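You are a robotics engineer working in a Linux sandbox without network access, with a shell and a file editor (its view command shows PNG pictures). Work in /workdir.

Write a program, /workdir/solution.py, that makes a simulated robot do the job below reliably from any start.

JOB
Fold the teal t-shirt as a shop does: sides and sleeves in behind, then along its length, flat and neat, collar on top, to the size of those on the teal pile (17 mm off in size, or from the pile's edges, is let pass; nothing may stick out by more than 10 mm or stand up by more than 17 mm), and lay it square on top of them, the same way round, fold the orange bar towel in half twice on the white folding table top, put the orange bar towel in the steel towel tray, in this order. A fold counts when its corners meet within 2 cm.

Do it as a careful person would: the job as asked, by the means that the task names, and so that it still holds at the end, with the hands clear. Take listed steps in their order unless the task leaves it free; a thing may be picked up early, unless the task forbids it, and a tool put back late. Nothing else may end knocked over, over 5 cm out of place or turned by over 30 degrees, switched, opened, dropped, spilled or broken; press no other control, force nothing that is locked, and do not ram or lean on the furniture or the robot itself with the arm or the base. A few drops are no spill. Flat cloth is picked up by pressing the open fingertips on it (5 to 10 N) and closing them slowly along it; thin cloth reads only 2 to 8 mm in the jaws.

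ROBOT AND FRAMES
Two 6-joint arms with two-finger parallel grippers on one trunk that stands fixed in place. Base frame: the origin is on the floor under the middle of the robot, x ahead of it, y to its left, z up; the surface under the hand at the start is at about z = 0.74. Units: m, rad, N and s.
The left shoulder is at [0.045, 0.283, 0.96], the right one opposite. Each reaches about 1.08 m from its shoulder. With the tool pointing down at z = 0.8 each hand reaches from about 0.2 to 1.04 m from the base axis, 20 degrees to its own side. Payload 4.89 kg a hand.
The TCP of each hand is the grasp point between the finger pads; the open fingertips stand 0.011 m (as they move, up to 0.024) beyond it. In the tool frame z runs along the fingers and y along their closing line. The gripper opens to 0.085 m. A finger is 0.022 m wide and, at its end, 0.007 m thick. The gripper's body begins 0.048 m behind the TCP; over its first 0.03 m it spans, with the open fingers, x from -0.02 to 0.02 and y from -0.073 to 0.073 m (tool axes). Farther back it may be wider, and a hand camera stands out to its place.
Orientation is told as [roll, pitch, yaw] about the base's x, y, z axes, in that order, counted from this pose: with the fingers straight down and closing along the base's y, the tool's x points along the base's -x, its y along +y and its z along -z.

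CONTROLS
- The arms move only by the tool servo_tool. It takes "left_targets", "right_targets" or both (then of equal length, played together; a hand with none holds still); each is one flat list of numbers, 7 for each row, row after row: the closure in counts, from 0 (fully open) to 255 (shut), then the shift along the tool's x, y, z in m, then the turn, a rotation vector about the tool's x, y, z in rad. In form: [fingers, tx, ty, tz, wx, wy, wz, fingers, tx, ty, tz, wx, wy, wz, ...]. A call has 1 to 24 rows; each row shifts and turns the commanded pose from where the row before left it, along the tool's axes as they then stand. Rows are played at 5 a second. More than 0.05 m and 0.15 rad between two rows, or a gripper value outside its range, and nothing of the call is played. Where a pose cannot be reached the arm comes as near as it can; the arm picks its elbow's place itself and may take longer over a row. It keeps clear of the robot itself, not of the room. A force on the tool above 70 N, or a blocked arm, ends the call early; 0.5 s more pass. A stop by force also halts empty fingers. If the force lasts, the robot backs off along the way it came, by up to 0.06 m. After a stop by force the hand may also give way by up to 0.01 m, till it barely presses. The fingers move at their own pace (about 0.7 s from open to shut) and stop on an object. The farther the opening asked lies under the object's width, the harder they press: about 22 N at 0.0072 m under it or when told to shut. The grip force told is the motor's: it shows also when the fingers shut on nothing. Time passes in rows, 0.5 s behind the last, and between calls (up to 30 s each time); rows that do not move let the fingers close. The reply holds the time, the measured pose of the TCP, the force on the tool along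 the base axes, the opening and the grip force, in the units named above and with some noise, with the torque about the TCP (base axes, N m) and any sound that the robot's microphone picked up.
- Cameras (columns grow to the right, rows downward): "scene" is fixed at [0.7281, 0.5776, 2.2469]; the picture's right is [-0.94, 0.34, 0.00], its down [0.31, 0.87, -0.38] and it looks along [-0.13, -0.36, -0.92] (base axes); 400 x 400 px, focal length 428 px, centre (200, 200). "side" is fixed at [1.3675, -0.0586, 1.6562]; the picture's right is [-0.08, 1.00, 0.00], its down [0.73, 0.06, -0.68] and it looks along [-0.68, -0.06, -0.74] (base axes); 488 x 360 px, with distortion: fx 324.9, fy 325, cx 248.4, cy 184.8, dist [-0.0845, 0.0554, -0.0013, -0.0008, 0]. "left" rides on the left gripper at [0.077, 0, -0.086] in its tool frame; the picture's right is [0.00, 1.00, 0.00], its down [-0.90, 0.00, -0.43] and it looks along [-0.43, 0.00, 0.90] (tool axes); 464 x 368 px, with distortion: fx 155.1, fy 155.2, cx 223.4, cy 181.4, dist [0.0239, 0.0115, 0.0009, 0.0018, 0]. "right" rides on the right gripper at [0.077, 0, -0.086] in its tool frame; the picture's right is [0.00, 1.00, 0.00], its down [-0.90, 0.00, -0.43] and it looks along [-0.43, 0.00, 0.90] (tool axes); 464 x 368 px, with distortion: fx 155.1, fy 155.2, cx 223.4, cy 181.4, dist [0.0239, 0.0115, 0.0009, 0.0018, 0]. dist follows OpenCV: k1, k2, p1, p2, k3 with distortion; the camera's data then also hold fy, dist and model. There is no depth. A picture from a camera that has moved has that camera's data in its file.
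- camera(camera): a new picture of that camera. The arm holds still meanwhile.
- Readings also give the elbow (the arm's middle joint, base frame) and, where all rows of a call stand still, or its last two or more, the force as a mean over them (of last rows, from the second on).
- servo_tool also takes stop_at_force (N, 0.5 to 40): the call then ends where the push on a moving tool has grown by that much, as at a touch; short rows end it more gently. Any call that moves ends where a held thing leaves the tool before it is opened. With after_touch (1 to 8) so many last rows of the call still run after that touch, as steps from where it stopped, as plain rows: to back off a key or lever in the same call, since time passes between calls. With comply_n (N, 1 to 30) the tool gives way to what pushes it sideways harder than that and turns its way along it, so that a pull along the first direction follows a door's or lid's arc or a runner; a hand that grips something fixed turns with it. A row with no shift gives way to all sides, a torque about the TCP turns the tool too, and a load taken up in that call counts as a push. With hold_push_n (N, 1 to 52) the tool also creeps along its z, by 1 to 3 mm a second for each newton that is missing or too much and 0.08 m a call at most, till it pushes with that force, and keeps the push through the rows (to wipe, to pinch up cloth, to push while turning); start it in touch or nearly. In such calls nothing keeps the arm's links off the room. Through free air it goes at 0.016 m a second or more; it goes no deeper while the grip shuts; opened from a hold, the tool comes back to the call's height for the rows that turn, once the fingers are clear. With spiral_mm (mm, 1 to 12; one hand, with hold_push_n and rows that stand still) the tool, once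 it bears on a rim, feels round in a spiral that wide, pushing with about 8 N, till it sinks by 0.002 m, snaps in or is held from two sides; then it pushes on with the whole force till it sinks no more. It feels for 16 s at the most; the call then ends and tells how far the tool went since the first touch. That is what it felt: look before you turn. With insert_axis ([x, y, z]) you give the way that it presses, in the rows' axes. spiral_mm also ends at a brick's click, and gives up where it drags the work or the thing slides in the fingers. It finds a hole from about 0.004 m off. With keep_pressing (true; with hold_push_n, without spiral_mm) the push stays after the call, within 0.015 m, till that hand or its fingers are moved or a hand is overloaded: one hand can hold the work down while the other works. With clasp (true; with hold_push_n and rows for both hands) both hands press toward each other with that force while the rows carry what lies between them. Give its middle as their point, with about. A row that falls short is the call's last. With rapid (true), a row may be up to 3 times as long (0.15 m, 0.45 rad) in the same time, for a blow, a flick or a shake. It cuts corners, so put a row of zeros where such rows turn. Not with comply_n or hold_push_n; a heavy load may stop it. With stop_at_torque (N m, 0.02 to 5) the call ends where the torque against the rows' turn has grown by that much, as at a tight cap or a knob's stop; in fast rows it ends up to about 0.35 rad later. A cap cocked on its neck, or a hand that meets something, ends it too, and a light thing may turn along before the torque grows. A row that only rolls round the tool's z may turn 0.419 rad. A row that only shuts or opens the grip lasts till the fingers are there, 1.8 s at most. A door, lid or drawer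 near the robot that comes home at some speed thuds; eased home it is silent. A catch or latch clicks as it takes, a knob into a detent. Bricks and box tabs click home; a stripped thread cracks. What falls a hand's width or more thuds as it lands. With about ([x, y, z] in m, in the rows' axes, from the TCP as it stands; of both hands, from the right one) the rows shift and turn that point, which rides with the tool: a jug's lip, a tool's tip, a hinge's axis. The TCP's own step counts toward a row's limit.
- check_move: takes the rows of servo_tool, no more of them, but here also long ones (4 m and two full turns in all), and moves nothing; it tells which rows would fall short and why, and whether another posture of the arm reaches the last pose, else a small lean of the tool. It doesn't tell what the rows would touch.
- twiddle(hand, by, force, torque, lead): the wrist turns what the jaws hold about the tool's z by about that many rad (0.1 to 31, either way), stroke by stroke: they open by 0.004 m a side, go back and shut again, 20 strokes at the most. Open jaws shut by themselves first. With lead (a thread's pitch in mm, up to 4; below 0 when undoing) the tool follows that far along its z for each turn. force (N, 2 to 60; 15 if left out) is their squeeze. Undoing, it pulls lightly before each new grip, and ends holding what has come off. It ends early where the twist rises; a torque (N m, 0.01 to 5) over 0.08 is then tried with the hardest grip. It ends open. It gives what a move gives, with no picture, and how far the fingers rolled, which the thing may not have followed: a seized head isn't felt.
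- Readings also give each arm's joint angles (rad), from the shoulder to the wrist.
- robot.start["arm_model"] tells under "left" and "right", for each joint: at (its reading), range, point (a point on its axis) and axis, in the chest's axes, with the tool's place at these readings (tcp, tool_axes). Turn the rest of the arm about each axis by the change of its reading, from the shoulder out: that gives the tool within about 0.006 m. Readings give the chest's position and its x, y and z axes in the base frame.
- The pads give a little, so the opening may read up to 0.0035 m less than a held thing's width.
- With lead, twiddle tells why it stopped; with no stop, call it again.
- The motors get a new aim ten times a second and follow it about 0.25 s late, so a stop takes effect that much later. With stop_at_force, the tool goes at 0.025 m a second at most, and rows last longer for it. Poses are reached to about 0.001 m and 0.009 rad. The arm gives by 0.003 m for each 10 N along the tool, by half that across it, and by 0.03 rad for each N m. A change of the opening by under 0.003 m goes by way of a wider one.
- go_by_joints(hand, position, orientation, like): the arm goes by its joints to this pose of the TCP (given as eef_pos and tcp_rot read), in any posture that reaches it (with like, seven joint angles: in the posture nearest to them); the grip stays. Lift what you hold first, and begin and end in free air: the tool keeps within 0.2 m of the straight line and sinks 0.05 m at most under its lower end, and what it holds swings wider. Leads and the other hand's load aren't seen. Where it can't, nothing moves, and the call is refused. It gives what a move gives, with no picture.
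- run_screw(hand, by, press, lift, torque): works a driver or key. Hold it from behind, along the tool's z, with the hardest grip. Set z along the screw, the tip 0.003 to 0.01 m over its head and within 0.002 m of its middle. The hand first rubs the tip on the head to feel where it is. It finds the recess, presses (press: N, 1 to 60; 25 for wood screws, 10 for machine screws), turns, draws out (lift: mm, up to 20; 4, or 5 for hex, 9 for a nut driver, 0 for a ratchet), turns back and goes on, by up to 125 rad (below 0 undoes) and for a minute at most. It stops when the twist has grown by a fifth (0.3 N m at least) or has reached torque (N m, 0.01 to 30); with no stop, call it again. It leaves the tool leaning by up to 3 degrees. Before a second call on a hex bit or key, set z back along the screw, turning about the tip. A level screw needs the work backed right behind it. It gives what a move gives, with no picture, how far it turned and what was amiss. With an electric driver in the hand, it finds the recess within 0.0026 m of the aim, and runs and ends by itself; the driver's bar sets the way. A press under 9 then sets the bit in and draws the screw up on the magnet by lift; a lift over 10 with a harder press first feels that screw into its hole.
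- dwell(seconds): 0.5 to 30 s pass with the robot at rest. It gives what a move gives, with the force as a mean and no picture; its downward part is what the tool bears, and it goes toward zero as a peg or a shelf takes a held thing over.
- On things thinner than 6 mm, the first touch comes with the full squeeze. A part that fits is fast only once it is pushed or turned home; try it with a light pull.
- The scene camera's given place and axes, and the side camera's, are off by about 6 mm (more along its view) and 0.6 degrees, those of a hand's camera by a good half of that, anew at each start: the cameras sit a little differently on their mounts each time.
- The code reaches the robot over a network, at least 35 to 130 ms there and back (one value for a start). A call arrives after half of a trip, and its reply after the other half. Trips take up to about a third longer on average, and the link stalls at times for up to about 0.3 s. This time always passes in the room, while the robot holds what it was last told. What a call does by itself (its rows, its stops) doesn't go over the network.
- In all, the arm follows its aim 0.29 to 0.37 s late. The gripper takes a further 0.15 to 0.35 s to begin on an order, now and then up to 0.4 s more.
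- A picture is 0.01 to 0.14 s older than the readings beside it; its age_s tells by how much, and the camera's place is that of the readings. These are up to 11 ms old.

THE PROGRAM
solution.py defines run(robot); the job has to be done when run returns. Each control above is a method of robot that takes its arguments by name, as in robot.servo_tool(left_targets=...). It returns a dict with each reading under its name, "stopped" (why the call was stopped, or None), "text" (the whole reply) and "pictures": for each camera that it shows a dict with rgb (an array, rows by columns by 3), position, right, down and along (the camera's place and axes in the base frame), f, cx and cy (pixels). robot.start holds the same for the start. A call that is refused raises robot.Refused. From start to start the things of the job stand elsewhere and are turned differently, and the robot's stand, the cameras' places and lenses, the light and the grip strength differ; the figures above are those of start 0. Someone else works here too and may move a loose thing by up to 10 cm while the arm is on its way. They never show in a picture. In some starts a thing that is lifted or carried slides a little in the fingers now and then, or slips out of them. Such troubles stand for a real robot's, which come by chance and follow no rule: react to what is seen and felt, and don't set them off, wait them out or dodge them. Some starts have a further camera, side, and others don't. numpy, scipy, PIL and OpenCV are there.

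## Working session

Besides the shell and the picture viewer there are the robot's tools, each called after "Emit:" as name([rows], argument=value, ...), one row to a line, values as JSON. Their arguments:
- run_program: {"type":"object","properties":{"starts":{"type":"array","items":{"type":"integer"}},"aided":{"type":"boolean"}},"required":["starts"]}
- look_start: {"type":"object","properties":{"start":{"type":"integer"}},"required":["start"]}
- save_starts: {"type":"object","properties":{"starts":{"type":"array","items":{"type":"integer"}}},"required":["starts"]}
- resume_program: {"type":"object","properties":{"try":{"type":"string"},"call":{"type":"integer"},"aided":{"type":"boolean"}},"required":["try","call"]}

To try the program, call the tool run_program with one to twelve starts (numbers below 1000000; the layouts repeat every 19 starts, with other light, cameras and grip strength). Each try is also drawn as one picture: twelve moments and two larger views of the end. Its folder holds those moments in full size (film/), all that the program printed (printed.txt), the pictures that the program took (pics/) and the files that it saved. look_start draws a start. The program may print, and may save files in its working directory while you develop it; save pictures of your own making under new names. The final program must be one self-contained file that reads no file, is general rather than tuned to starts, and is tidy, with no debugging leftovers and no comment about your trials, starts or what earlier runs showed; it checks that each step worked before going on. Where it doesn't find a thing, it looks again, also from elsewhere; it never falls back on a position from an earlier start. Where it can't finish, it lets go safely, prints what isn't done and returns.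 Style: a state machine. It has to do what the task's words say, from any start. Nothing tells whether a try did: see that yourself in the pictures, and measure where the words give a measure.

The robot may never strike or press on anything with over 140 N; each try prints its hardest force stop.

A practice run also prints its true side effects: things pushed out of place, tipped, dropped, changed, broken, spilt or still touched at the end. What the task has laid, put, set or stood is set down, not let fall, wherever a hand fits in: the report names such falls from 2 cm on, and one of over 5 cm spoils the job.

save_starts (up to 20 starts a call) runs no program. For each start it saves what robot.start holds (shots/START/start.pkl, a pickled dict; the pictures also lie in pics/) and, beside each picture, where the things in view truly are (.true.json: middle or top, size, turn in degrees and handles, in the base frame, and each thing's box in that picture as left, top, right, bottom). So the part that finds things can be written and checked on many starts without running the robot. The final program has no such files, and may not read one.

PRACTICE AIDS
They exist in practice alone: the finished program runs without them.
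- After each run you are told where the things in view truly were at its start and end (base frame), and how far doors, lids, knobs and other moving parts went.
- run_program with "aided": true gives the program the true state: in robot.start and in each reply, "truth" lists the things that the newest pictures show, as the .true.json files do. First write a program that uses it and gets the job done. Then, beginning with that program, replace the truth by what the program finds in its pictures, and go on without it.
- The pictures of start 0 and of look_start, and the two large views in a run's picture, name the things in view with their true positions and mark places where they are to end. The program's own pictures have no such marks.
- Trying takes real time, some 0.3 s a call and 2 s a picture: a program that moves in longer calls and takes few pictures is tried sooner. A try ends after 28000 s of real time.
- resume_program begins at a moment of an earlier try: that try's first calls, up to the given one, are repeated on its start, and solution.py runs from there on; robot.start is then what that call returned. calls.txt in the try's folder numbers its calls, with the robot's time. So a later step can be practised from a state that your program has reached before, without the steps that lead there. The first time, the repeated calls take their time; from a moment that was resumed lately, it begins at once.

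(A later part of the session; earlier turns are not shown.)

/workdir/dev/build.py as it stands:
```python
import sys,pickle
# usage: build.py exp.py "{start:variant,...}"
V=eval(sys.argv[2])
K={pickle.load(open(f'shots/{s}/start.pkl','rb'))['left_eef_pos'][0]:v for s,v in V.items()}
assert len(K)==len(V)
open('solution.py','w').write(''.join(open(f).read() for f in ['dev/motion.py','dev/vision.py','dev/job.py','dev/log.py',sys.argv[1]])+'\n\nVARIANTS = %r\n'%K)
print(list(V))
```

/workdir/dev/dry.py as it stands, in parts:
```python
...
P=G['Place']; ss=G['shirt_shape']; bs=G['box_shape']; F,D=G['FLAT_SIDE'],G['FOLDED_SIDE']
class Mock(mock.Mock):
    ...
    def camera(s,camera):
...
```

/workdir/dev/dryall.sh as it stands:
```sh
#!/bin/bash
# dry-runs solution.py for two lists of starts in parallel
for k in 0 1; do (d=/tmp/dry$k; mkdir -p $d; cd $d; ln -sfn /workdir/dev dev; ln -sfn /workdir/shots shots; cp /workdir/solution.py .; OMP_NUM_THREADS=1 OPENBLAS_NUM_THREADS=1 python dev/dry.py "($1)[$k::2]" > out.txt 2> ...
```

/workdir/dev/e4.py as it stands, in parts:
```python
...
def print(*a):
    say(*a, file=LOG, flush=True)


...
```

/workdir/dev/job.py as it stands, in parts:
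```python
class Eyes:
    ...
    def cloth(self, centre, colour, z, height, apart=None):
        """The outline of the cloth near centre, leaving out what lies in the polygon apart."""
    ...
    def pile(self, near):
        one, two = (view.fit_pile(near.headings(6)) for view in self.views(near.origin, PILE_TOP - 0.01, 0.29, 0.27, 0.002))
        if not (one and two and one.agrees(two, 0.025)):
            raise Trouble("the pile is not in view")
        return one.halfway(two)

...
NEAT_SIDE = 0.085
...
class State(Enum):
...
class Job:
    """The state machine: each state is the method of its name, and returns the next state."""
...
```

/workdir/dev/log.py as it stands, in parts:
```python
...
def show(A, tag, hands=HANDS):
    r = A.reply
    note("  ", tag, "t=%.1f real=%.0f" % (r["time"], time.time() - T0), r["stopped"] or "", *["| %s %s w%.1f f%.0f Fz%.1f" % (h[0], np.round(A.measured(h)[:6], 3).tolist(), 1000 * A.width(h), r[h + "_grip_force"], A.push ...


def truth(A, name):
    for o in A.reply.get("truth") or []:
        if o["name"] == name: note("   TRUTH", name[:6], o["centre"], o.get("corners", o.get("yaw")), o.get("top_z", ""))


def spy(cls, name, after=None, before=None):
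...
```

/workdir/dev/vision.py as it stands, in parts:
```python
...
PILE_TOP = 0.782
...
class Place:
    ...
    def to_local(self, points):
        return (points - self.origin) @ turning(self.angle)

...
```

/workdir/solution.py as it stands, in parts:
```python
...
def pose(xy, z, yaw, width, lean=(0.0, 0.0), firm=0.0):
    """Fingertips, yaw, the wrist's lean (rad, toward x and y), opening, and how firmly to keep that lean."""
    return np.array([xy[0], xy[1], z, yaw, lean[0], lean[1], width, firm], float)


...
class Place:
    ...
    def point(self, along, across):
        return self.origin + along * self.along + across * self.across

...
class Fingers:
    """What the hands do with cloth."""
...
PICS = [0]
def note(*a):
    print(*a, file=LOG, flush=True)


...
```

```bash
cd /workdir; sed -i 's/^FIRST_CREASE = .*/FIRST_CREASE = (0.084, 0.083)/; s/^STRIP_WIDTHS = .*/STRIP_WIDTHS = (0.165, 0.165)/' dev/job.py; sed -i 's/^FOLDED_SIDE = .*/FOLDED_SIDE = [(0, 0.085), (0.428, 0.085)]/' dev/vision.py
cat > dev/x11.py <<'EOF'


def prepare():
    real = Job.inspect_stack
    spy(Fingers, "nudge", lambda s, o, hand, strokes, *a: show(s.arms, "nudged %d" % len(strokes), [hand]))

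    def inspect_stack(self):
        self.stack = self.pile.to_local(self.eyes.cloth(self.pile.origin, "teal", PILE_TOP + 0.012, 0.284))
        truth(self.arms, "folded teal t-shirt")
        self.todo = getattr(self, "todo", list(V.get("order", "SPS")))
        if not self.todo:
            return State.DONE
        return {"S": State.SQUARE_STACK, "P": State.PAT_STACK}[self.todo.pop(0)]
    Job.inspect_stack = inspect_stack
EOF
cat > /tmp/var.txt <<'EOF'
{20:dict(order="SPS",NEAT_SIDE=0.083),23:dict(order="PSP",NEAT_SIDE=0.083),26:dict(order="SPS",NEAT_SIDE=0.088),27:dict(order="PSP",NEAT_SIDE=0.088),
19:dict(order="SPS",NEAT_SIDE=0.083),22:dict(order="PSP",NEAT_SIDE=0.083),24:dict(order="SPS",NEAT_SIDE=0.088),31:dict(order="PSP",NEAT_SIDE=0.088),
36:dict(order="SPS",NEAT_SIDE=0.083),32:dict(order="PSP",NEAT_SIDE=0.083),34:dict(order="SPS",NEAT_SIDE=0.088),30:dict(order="PSP",NEAT_SIDE=0.083)}
EOF
python dev/build.py dev/x11.py "$(cat /tmp/var.txt)"; cat dev/dry.py; cat dev/mock.py | head -70
```

```text
[20, 23, 26, 27, 19, 22, 24, 31, 36, 32, 34, 30]
"""dry run with drawn cameras and scripted cloth"""
import sys; sys.path.insert(0,'dev')
import mock; from mock import *
G=runpy.run_path('solution.py'); G=G['run'].__globals__
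P=G['Place']; ss=G['shirt_shape']; bs=G['box_shape']; F,D=G['FLAT_SIDE'],G['FOLDED_SIDE']
class Mock(mock.Mock):
    def __init__(s,n):
        super().__init__(n); import tmpl; T={**tmpl.truth(n%19),**s.T}
        C=np.array(T['teal t-shirt']['corners'])[:,:2]; hem=C[2:].mean(0)
        s.shirt=P(hem,M.heading(C[:2].mean(0)-hem)); s.shape=ss(F,F); s.z=0.742
        o=T['folded teal t-shirt']; s.pile=P(o['centre'][:2],np.radians(o['yaw']+90))
        o=T['towel tray']; s.tray=P(o['top'][:2],np.radians(o['yaw']))
        s.towel=P(T['orange bar towel']['centre'][:2],0.1); s.tsize=G['TOWEL_SIZE'].copy()
        s.sg=-np.sign(s.shirt.across@(s.pile.origin-hem))
    def hook(s,name,job):
        if name=='FOLD_FIRST_SIDE': s.shirt=P(s.shirt.point(0,0.03*s.sg),s.shirt.angle); s.shape=ss(*[D,F][::int(s.sg)])
        if name=='FOLD_SECOND_SIDE': s.shape=ss(D,D)
        if name=='LIFT_STRIP': s.shirt=P((5,5),0)
        if name=='LAY_SHIRT': s.shirt=s.pile; s.shape=G['PILE_SHAPE']*1.04; s.z=0.795
        if name=='SLIDE_TOWEL': s.towel=P(job.look_at,0.15)
        if name=='FOLD_TOWEL_ONCE': s.towel=P(job.look_at,0.15); s.tsize[1]/=2
        if name=='FOLD_TOWEL_TWICE': s.towel=P(job.look_at,0.15); s.tsize[0]/=2
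        if name=='LIFT_TOWEL': s.towel=P((5,5),0)
        if name=='LAY_TOWEL': s.towel=s.tray
    def camera(s,camera):
        r=s.reply(); p=dict(s.start['pictures'][camera]); R=s.R[camera]
        p.update(position=s.p[camera]+R@(0.077,0,-0.086),right=R[:,1],down=R@(-0.903,0,-0.43),along=R@(-0.43,0,0.903),dist=None)
        im=np.full((368,464,3),205,np.uint8)
        def px(poly,z):
            u,v=G['project'](p,np.column_stack([poly,np.full(len(poly),z)])); return [np.round(np.clip(np.stack([u,v],1),-3000,3000)*16).astype(np.int32)]
        def dense(poly): return np.vstack([np.linspace(a,b,12) for a,b in zip(poly,np.roll(poly,-1,0))])
        def fill(poly,z,c):
            if np.linalg.norm(poly.mean(0)-p['position'][:2])<2.2*(p['position'][2]-z): cv2.fillPoly(im,px(dense(poly),z),c,cv2.LINE_AA,4)
        fill(s.tray.to_base(bs(G['TRAY_RIM']+0.01)),0.755,(60,60,65)); fill(s.tray.to_base(bs(G['TRAY_RIM']-0.01)),0.755,(170,170,180))
        fill(s.pile.to_base(G['PILE_SHAPE']),0.772,(35,95,110)); fill(s.shirt.to_base(s.shape),s.z,(50,115,130)); fill(s.towel.to_base(bs(s.tsize)),0.743,(190,110,60))
        p['rgb']=im; r['pictures'][camera]=p; s.t+=0.3
        return r
    def reply(s):
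        r=super().reply()
        for h in M.HANDS: r[h+'_grip_force']=22; r[h+'_grip_width']=max(0.0048,0.085*(1-s.g[h]/255))
        return r
if __name__=='__main__':
  for n in eval(sys.argv[1]):
    m=Mock(n); t=time.process_time(); G['run'](m); print('START',n,'calls',m.calls,'sim %.0f cpu %.0f'%(m.t,time.process_time()-t))
"""kinematic mock: flat drawing of things, no cloth physics; checks rows and code paths"""
import sys,pickle,json,runpy,time; sys.path.insert(0,'dev')
import numpy as np, cv2
from scipy.spatial.transform import Rotation as Rot
import motion as M
class Refused(Exception): pass
class Mock:
    Refused=Refused
    def __init__(s,n):
        s.start=pickle.load(open(f'shots/{n}/start.pkl','rb'))
        from tmpl import truth
        s.T=truth(n); s.start['truth']=list(s.T.values()); s.t=0
        s.p={h:np.array(s.start[h+'_eef_pos']) for h in M.HANDS}; s.R={h:M.TOOL_DOWN.copy() for h in M.HANDS}; s.g={h:0 for h in M.HANDS}; s.calls=0
    def reply(s):
        r=dict(time=s.t,stopped=None,text='',pictures={},truth=[])
        for h in M.HANDS:
            r[h+'_eef_pos']=s.p[h].tolist(); r[h+'_tcp_rot']=Rot.from_matrix(s.R[h]@M.TOOL_DOWN).as_euler('xyz').tolist()
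            r[h+'_grip_width']=max(0.005,0.085*(1-s.g[h]/255)); r[h+'_grip_force']=0; r[h+'_wrist_force']=[0,0,0]
        return r
    def servo_tool(s,left_targets=None,right_targets=None,**o):
        rows={h:np.reshape(v,(-1,7)) for h,v in zip(M.HANDS,(left_targets,right_targets)) if v is not None}
        n=len(next(iter(rows.values()))); assert 1<=n<=24 and all(len(v)==n for v in rows.values())
        for i in range(n):
            for h,v in rows.items():
                r=v[i]
                if np.linalg.norm(r[1:4])>0.05 or np.linalg.norm(r[4:])>0.15: raise Refused(f'row {i} {r}')
                s.p[h]=s.p[h]+s.R[h]@r[1:4]; s.R[h]=s.R[h]@Rot.from_rotvec(r[4:]).as_matrix(); s.g[h]=r[0]
            P={h:M.posture(h,(s.p[h]+M.TIP*s.R[h][:,2])[None],s.R[h][None]) for h in M.HANDS}
            g=M.gaps(P['left'][0],P['right'][0]).min()
            if g<0.033 or min(P[h][1][0] for h in M.HANDS)<0.006: s.tight=getattr(s,'tight',0)+1; s.tight<3 and print('MOCK tight',s.calls,g,[P[h][1] for h in M.HANDS])
        s.t+=0.2*n+0.5; s.calls+=1
        return s.reply()
    def dwell(s,seconds): s.t+=seconds; return s.reply()
    def camera(s,camera):
        r=s.reply(); r['pictures'][camera]=s.start['pictures'].get(camera); return r
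```

```bash
cd /workdir; python - <<'EOF'
s=open('dev/x11.py').read()
s=s.replace('''    real = Job.inspect_stack
''','''    plain = Fingers.nudge

    def nudge(self, hand, strokes, yaw, z):
        robot, count = self.arms.robot, [0]

        class R:
            @staticmethod
            def servo_tool(**k):
                r = robot.servo_tool(**k); count[0] += 1
                if count[0] > 1 and r[hand + "_eef_pos"][2] < 0.815:
                    robot.camera(camera=hand); PICS[0] += 1
                    note("   nudgepic", PICS[0] - 1, r[hand + "_eef_pos"], r[hand + "_wrist_force"], r["stopped"])
                return r
        self.arms.robot = R
        try:
            plain(self, hand, strokes, yaw, z)
        finally:
            self.arms.robot = robot
    Fingers.nudge = nudge
''')
open('dev/x11.py','w').write(s)
EOF
python dev/build.py dev/x11.py "$(cat /tmp/var.txt)"; bash dev/dryall.sh "list(range(19,38))" | cut -c1-150 | grep -v "^Not done"; cat /tmp/dry0/log.txt | tail -32 | cut -c1-150; python - <<'EOF'
import sys; sys.path.insert(0,'dev')
import runpy,numpy as np; from tmpl import truth
G=runpy.run_path('solution.py'); pose=G['pose']
for s in range(19):
    o=truth(s)['folded teal t-shirt']; P=G['Place'](o['centre'][:2],np.radians(o['yaw']+90)); h=G['hand_for'](P.origin); yaw=G['closing_yaw'](P.along,-G['SIDE'][h]*np.pi/2)
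    out=[]
    for side in (1,-1):
        for at in (-0.04,0.08):
            p=pose(P.point(at,side*0.14),0.782,yaw,0.02); out.append(G['posture'](h,p[None,:3],G['tool_axes'](p[None]))[1][0])
    print(s,h,np.round(out,3),round(yaw,2))
EOF
```

```text
[20, 23, 26, 27, 19, 22, 24, 31, 36, 32, 34, 30]
START 19 calls 88 sim 307 cpu 5
START 21 calls 90 sim 313 cpu 5
START 23 calls 82 sim 295 cpu 4
START 25 calls 86 sim 298 cpu 4
START 27 calls 83 sim 280 cpu 5
START 29 calls 78 sim 272 cpu 5
START 31 calls 78 sim 272 cpu 4
START 33 calls 83 sim 283 cpu 5
START 35 calls 81 sim 273 cpu 5
START 37 calls 81 sim 270 cpu 5
START 20 calls 85 sim 301 cpu 4
START 22 calls 87 sim 303 cpu 5
START 24 calls 77 sim 257 cpu 4
START 26 calls 78 sim 263 cpu 4
START 28 calls 81 sim 264 cpu 5
START 30 calls 83 sim 297 cpu 5
START 32 calls 85 sim 294 cpu 5
START 34 calls 84 sim 278 cpu 4
START 36 calls 87 sim 310 cpu 5
   shut t=102.4 real=47  | l [0.649, 0.066, 0.745, -1.482, -0.008, 0.091] w4.8 f22 Fz0.0 | r [0.658, -0.034, 0.745, 1.66, 0.008, -0.091] w4.8 f22 Fz0.
   carried t=105.1 real=47  | l [0.499, 0.052, 1.03, -1.482, -0.008, 0.091] w4.8 f22 Fz0.0 | r [0.508, -0.047, 1.03, 1.66, 0.008, -0.091] w4.8 f22 Fz0
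LAY_SHIRT t=105.1
   slope early 0.01 short 0.00
   carried t=107.8 real=47  | l [0.578, 0.37, 1.032, -1.219, -0.014, 0.054] w4.8 f22 Fz0.0 | r [0.613, 0.276, 1.032, 1.923, -0.067, -0.152] w4.8 f22 F
   overpics [0.7255 0.3765] -160.7 354
   carried t=111.6 real=47  | l [0.78, 0.444, 0.819, -1.219, 0.0, 0.0] w4.8 f22 Fz0.0 | r [0.815, 0.35, 0.82, 1.923, -0.562, -0.628] w4.8 f22 Fz0.0
   carried t=117.2 real=47  | l [0.79, 0.447, 0.817, -1.219, 0.0, 0.0] w4.8 f22 Fz0.0
INSPECT_STACK t=119.4
   pics 355 356
   stack [-0.116 -0.096] [0.113 0.097]
PAT_STACK t=130.4
   patted t=172.0 real=47  | l [0.647, 0.384, 0.854, 0.332, 0.0, 0.0] w85.0 f22 Fz0.0
INSPECT_STACK t=172.0
   pics 357 358
   stack [-0.116 -0.096] [0.113 0.097]
SQUARE_STACK t=179.9
   nudgepic 359 [0.7423314155186199, 0.27890969235215085, 0.8059970806175144] [0, 0, 0] None
   nudgepic 360 [0.6924095809438834, 0.23959632927387803, 0.8059974910362889] [0, 0, 0] None
   nudged 5 t=194.8 real=47  | l [0.692, 0.24, 0.87, -1.239, 0.0, 0.0] w20.0 f22 Fz0.0
   nudgepic 361 [0.6778803194975768, 0.46612417957378527, 0.8059969196104432] [0, 0, 0] None
   nudgepic 362 [0.614588979090578, 0.4656459230075326, 0.8059972966304841] [0, 0, 0] None
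   nudged 5 t=209.8 real=48  | l [0.615, 0.466, 0.87, -1.239, 0.0, 0.0] w20.0 f22 Fz0.0
INSPECT_STACK t=209.8
   pics 363 364
   stack [-0.116 -0.096] [0.113 0.097]
PAT_STACK t=216.9
   patted t=258.5 real=48  | l [0.647, 0.384, 0.854, 0.332, 0.0, 0.0] w85.0 f22 Fz0.0
INSPECT_STACK t=258.5
   pics 365 366
   stack [-0.116 -0.096] [0.113 0.097]
END {'shirt': 'the shirt is not folded and on the pile', 'folds': 'the towel is not folded twice', 'tray': 'the towel is not in the tray'} t=269.6 rea
0 left [0.132 0.225 0.263 0.22 ] -1.06
1 right [0.214 0.276 0.136 0.257] 1.4
2 left [0.058 0.169 0.118 0.239] -1.5
3 left [0.103 0.219 0.121 0.241] -1.55
4 left [0.262 0.214 0.205 0.282] -1.76
5 right [0.197 0.292 0.125 0.246] 1.33
6 left [0.172 0.292 0.141 0.256] -1.71
7 right [0.125 0.245 0.159 0.272] 1.73
8 left [0.151 0.256 0.237 0.24 ] -1.29
9 left [0.147 0.264 0.156 0.275] -1.54
10 right [0.132 0.253 0.185 0.296] 1.83
11 left [0.096 0.211 0.134 0.255] -1.62
12 left [0.197 0.281 0.197 0.282] -1.61
13 left [0.18  0.297 0.153 0.268] -1.57
14 left [0.027 0.141 0.072 0.192] -1.55
15 left [0.099 0.215 0.121 0.241] -1.59
16 left [0.153 0.273 0.143 0.261] -1.54
17 left [0.092 0.207 0.131 0.252] -1.55
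18 left [0.154 0.254 0.254 0.224] -1.24
```

```bash
cd /workdir; ls; ls dev; cat /tmp/var.txt; wc -l solution.py dev/*.py
```

```text
dev
log.txt
pics
runs
shots
solution.py
start0
all_sc.png
all_sd.png
at.py
build.py
co.py
cs.py
dry.py
dry4.py
dryall.sh
dryall4.sh
dur.py
e1.py
e2.py
e3.py
e4.py
e5.py
e6.py
e7.py
final_a.py
job.py
job_v1.py
job_v2.py
job_v3.py
job_v4.py
kin.py
lay.py
lg.sh
lib0.py
lib1.py
log.py
lp.py
m.png
m2.png
mock.py
mont.py
motion.py
motion_v1.py
o.png
o0.png
o1.png
p1.py
p2.py
p3.py
pp.py
seq.py
sk.py
sq.py
st.sh
sw.py
t1.py
t2.py
t3.py
t4.py
t5.py
t6.py
tag.py
tc.py
tmpl.py
tw.py
util.py
v1.py
v2.py
v3.py
v4.py
v4.txt
v5.py
v6.py
v7.py
vision.py
vision_old.py
vision_v1.py
vision_v2.py
vw.py
vw_old.py
x1.py
x10.py
x11.py
x2.py
x3.py
x4.py
x5.py
x6.py
x7.py
x8.py
x9.py
{20:dict(order="SPS",NEAT_SIDE=0.083),23:dict(order="PSP",NEAT_SIDE=0.083),26:dict(order="SPS",NEAT_SIDE=0.088),27:dict(order="PSP",NEAT_SIDE=0.088),
19:dict(order="SPS",NEAT_SIDE=0.083),22:dict(order="PSP",NEAT_SIDE=0.083),24:dict(order="SPS",NEAT_SIDE=0.088),31:dict(order="PSP",NEAT_SIDE=0.088),
36:dict(order="SPS",NEAT_SIDE=0.083),32:dict(order="PSP",NEAT_SIDE=0.083),34:dict(order="SPS",NEAT_SIDE=0.088),30:dict(order="PSP",NEAT_SIDE=0.083)}
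  1243 solution.py
     5 dev/at.py
     7 dev/build.py
    18 dev/co.py
    12 dev/cs.py
    44 dev/dry.py
    44 dev/dry4.py
     5 dev/dur.py
    27 dev/e1.py
   102 dev/e2.py
   225 dev/e3.py
   239 dev/e4.py
   228 dev/e5.py
   238 dev/e6.py
   139 dev/e7.py
  1087 dev/final_a.py
   628 dev/job.py
   387 dev/job_v1.py
   574 dev/job_v2.py
   579 dev/job_v3.py
   600 dev/job_v4.py
    44 dev/kin.py
    11 dev/lay.py
    93 dev/lib0.py
   137 dev/lib1.py
    93 dev/log.py
    13 dev/lp.py
    35 dev/mock.py
    13 dev/mont.py
   278 dev/motion.py
   270 dev/motion_v1.py
    21 dev/p1.py
    19 dev/p2.py
    25 dev/p3.py
     5 dev/pp.py
     3 dev/seq.py
    28 dev/sk.py
    10 dev/sq.py
    29 dev/sw.py
    17 dev/t1.py
    39 dev/t2.py
    16 dev/t3.py
    21 dev/t4.py
    12 dev/t5.py
    16 dev/t6.py
    15 dev/tag.py
    14 dev/tc.py
    42 dev/tmpl.py
    17 dev/tw.py
    30 dev/util.py
     6 dev/v1.py
    17 dev/v2.py
    18 dev/v3.py
    13 dev/v4.py
    10 dev/v5.py
    15 dev/v6.py
    18 dev/v7.py
   209 dev/vision.py
   109 dev/vision_old.py
   181 dev/vision_v1.py
   208 dev/vision_v2.py
    65 dev/vw.py
    38 dev/vw_old.py
    65 dev/x1.py
    21 dev/x10.py
    32 dev/x11.py
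    92 dev/x2.py
     4 dev/x3.py
   110 dev/x4.py
    51 dev/x5.py
   107 dev/x6.py
   122 dev/x7.py
    32 dev/x8.py
    14 dev/x9.py
  9354 total
```

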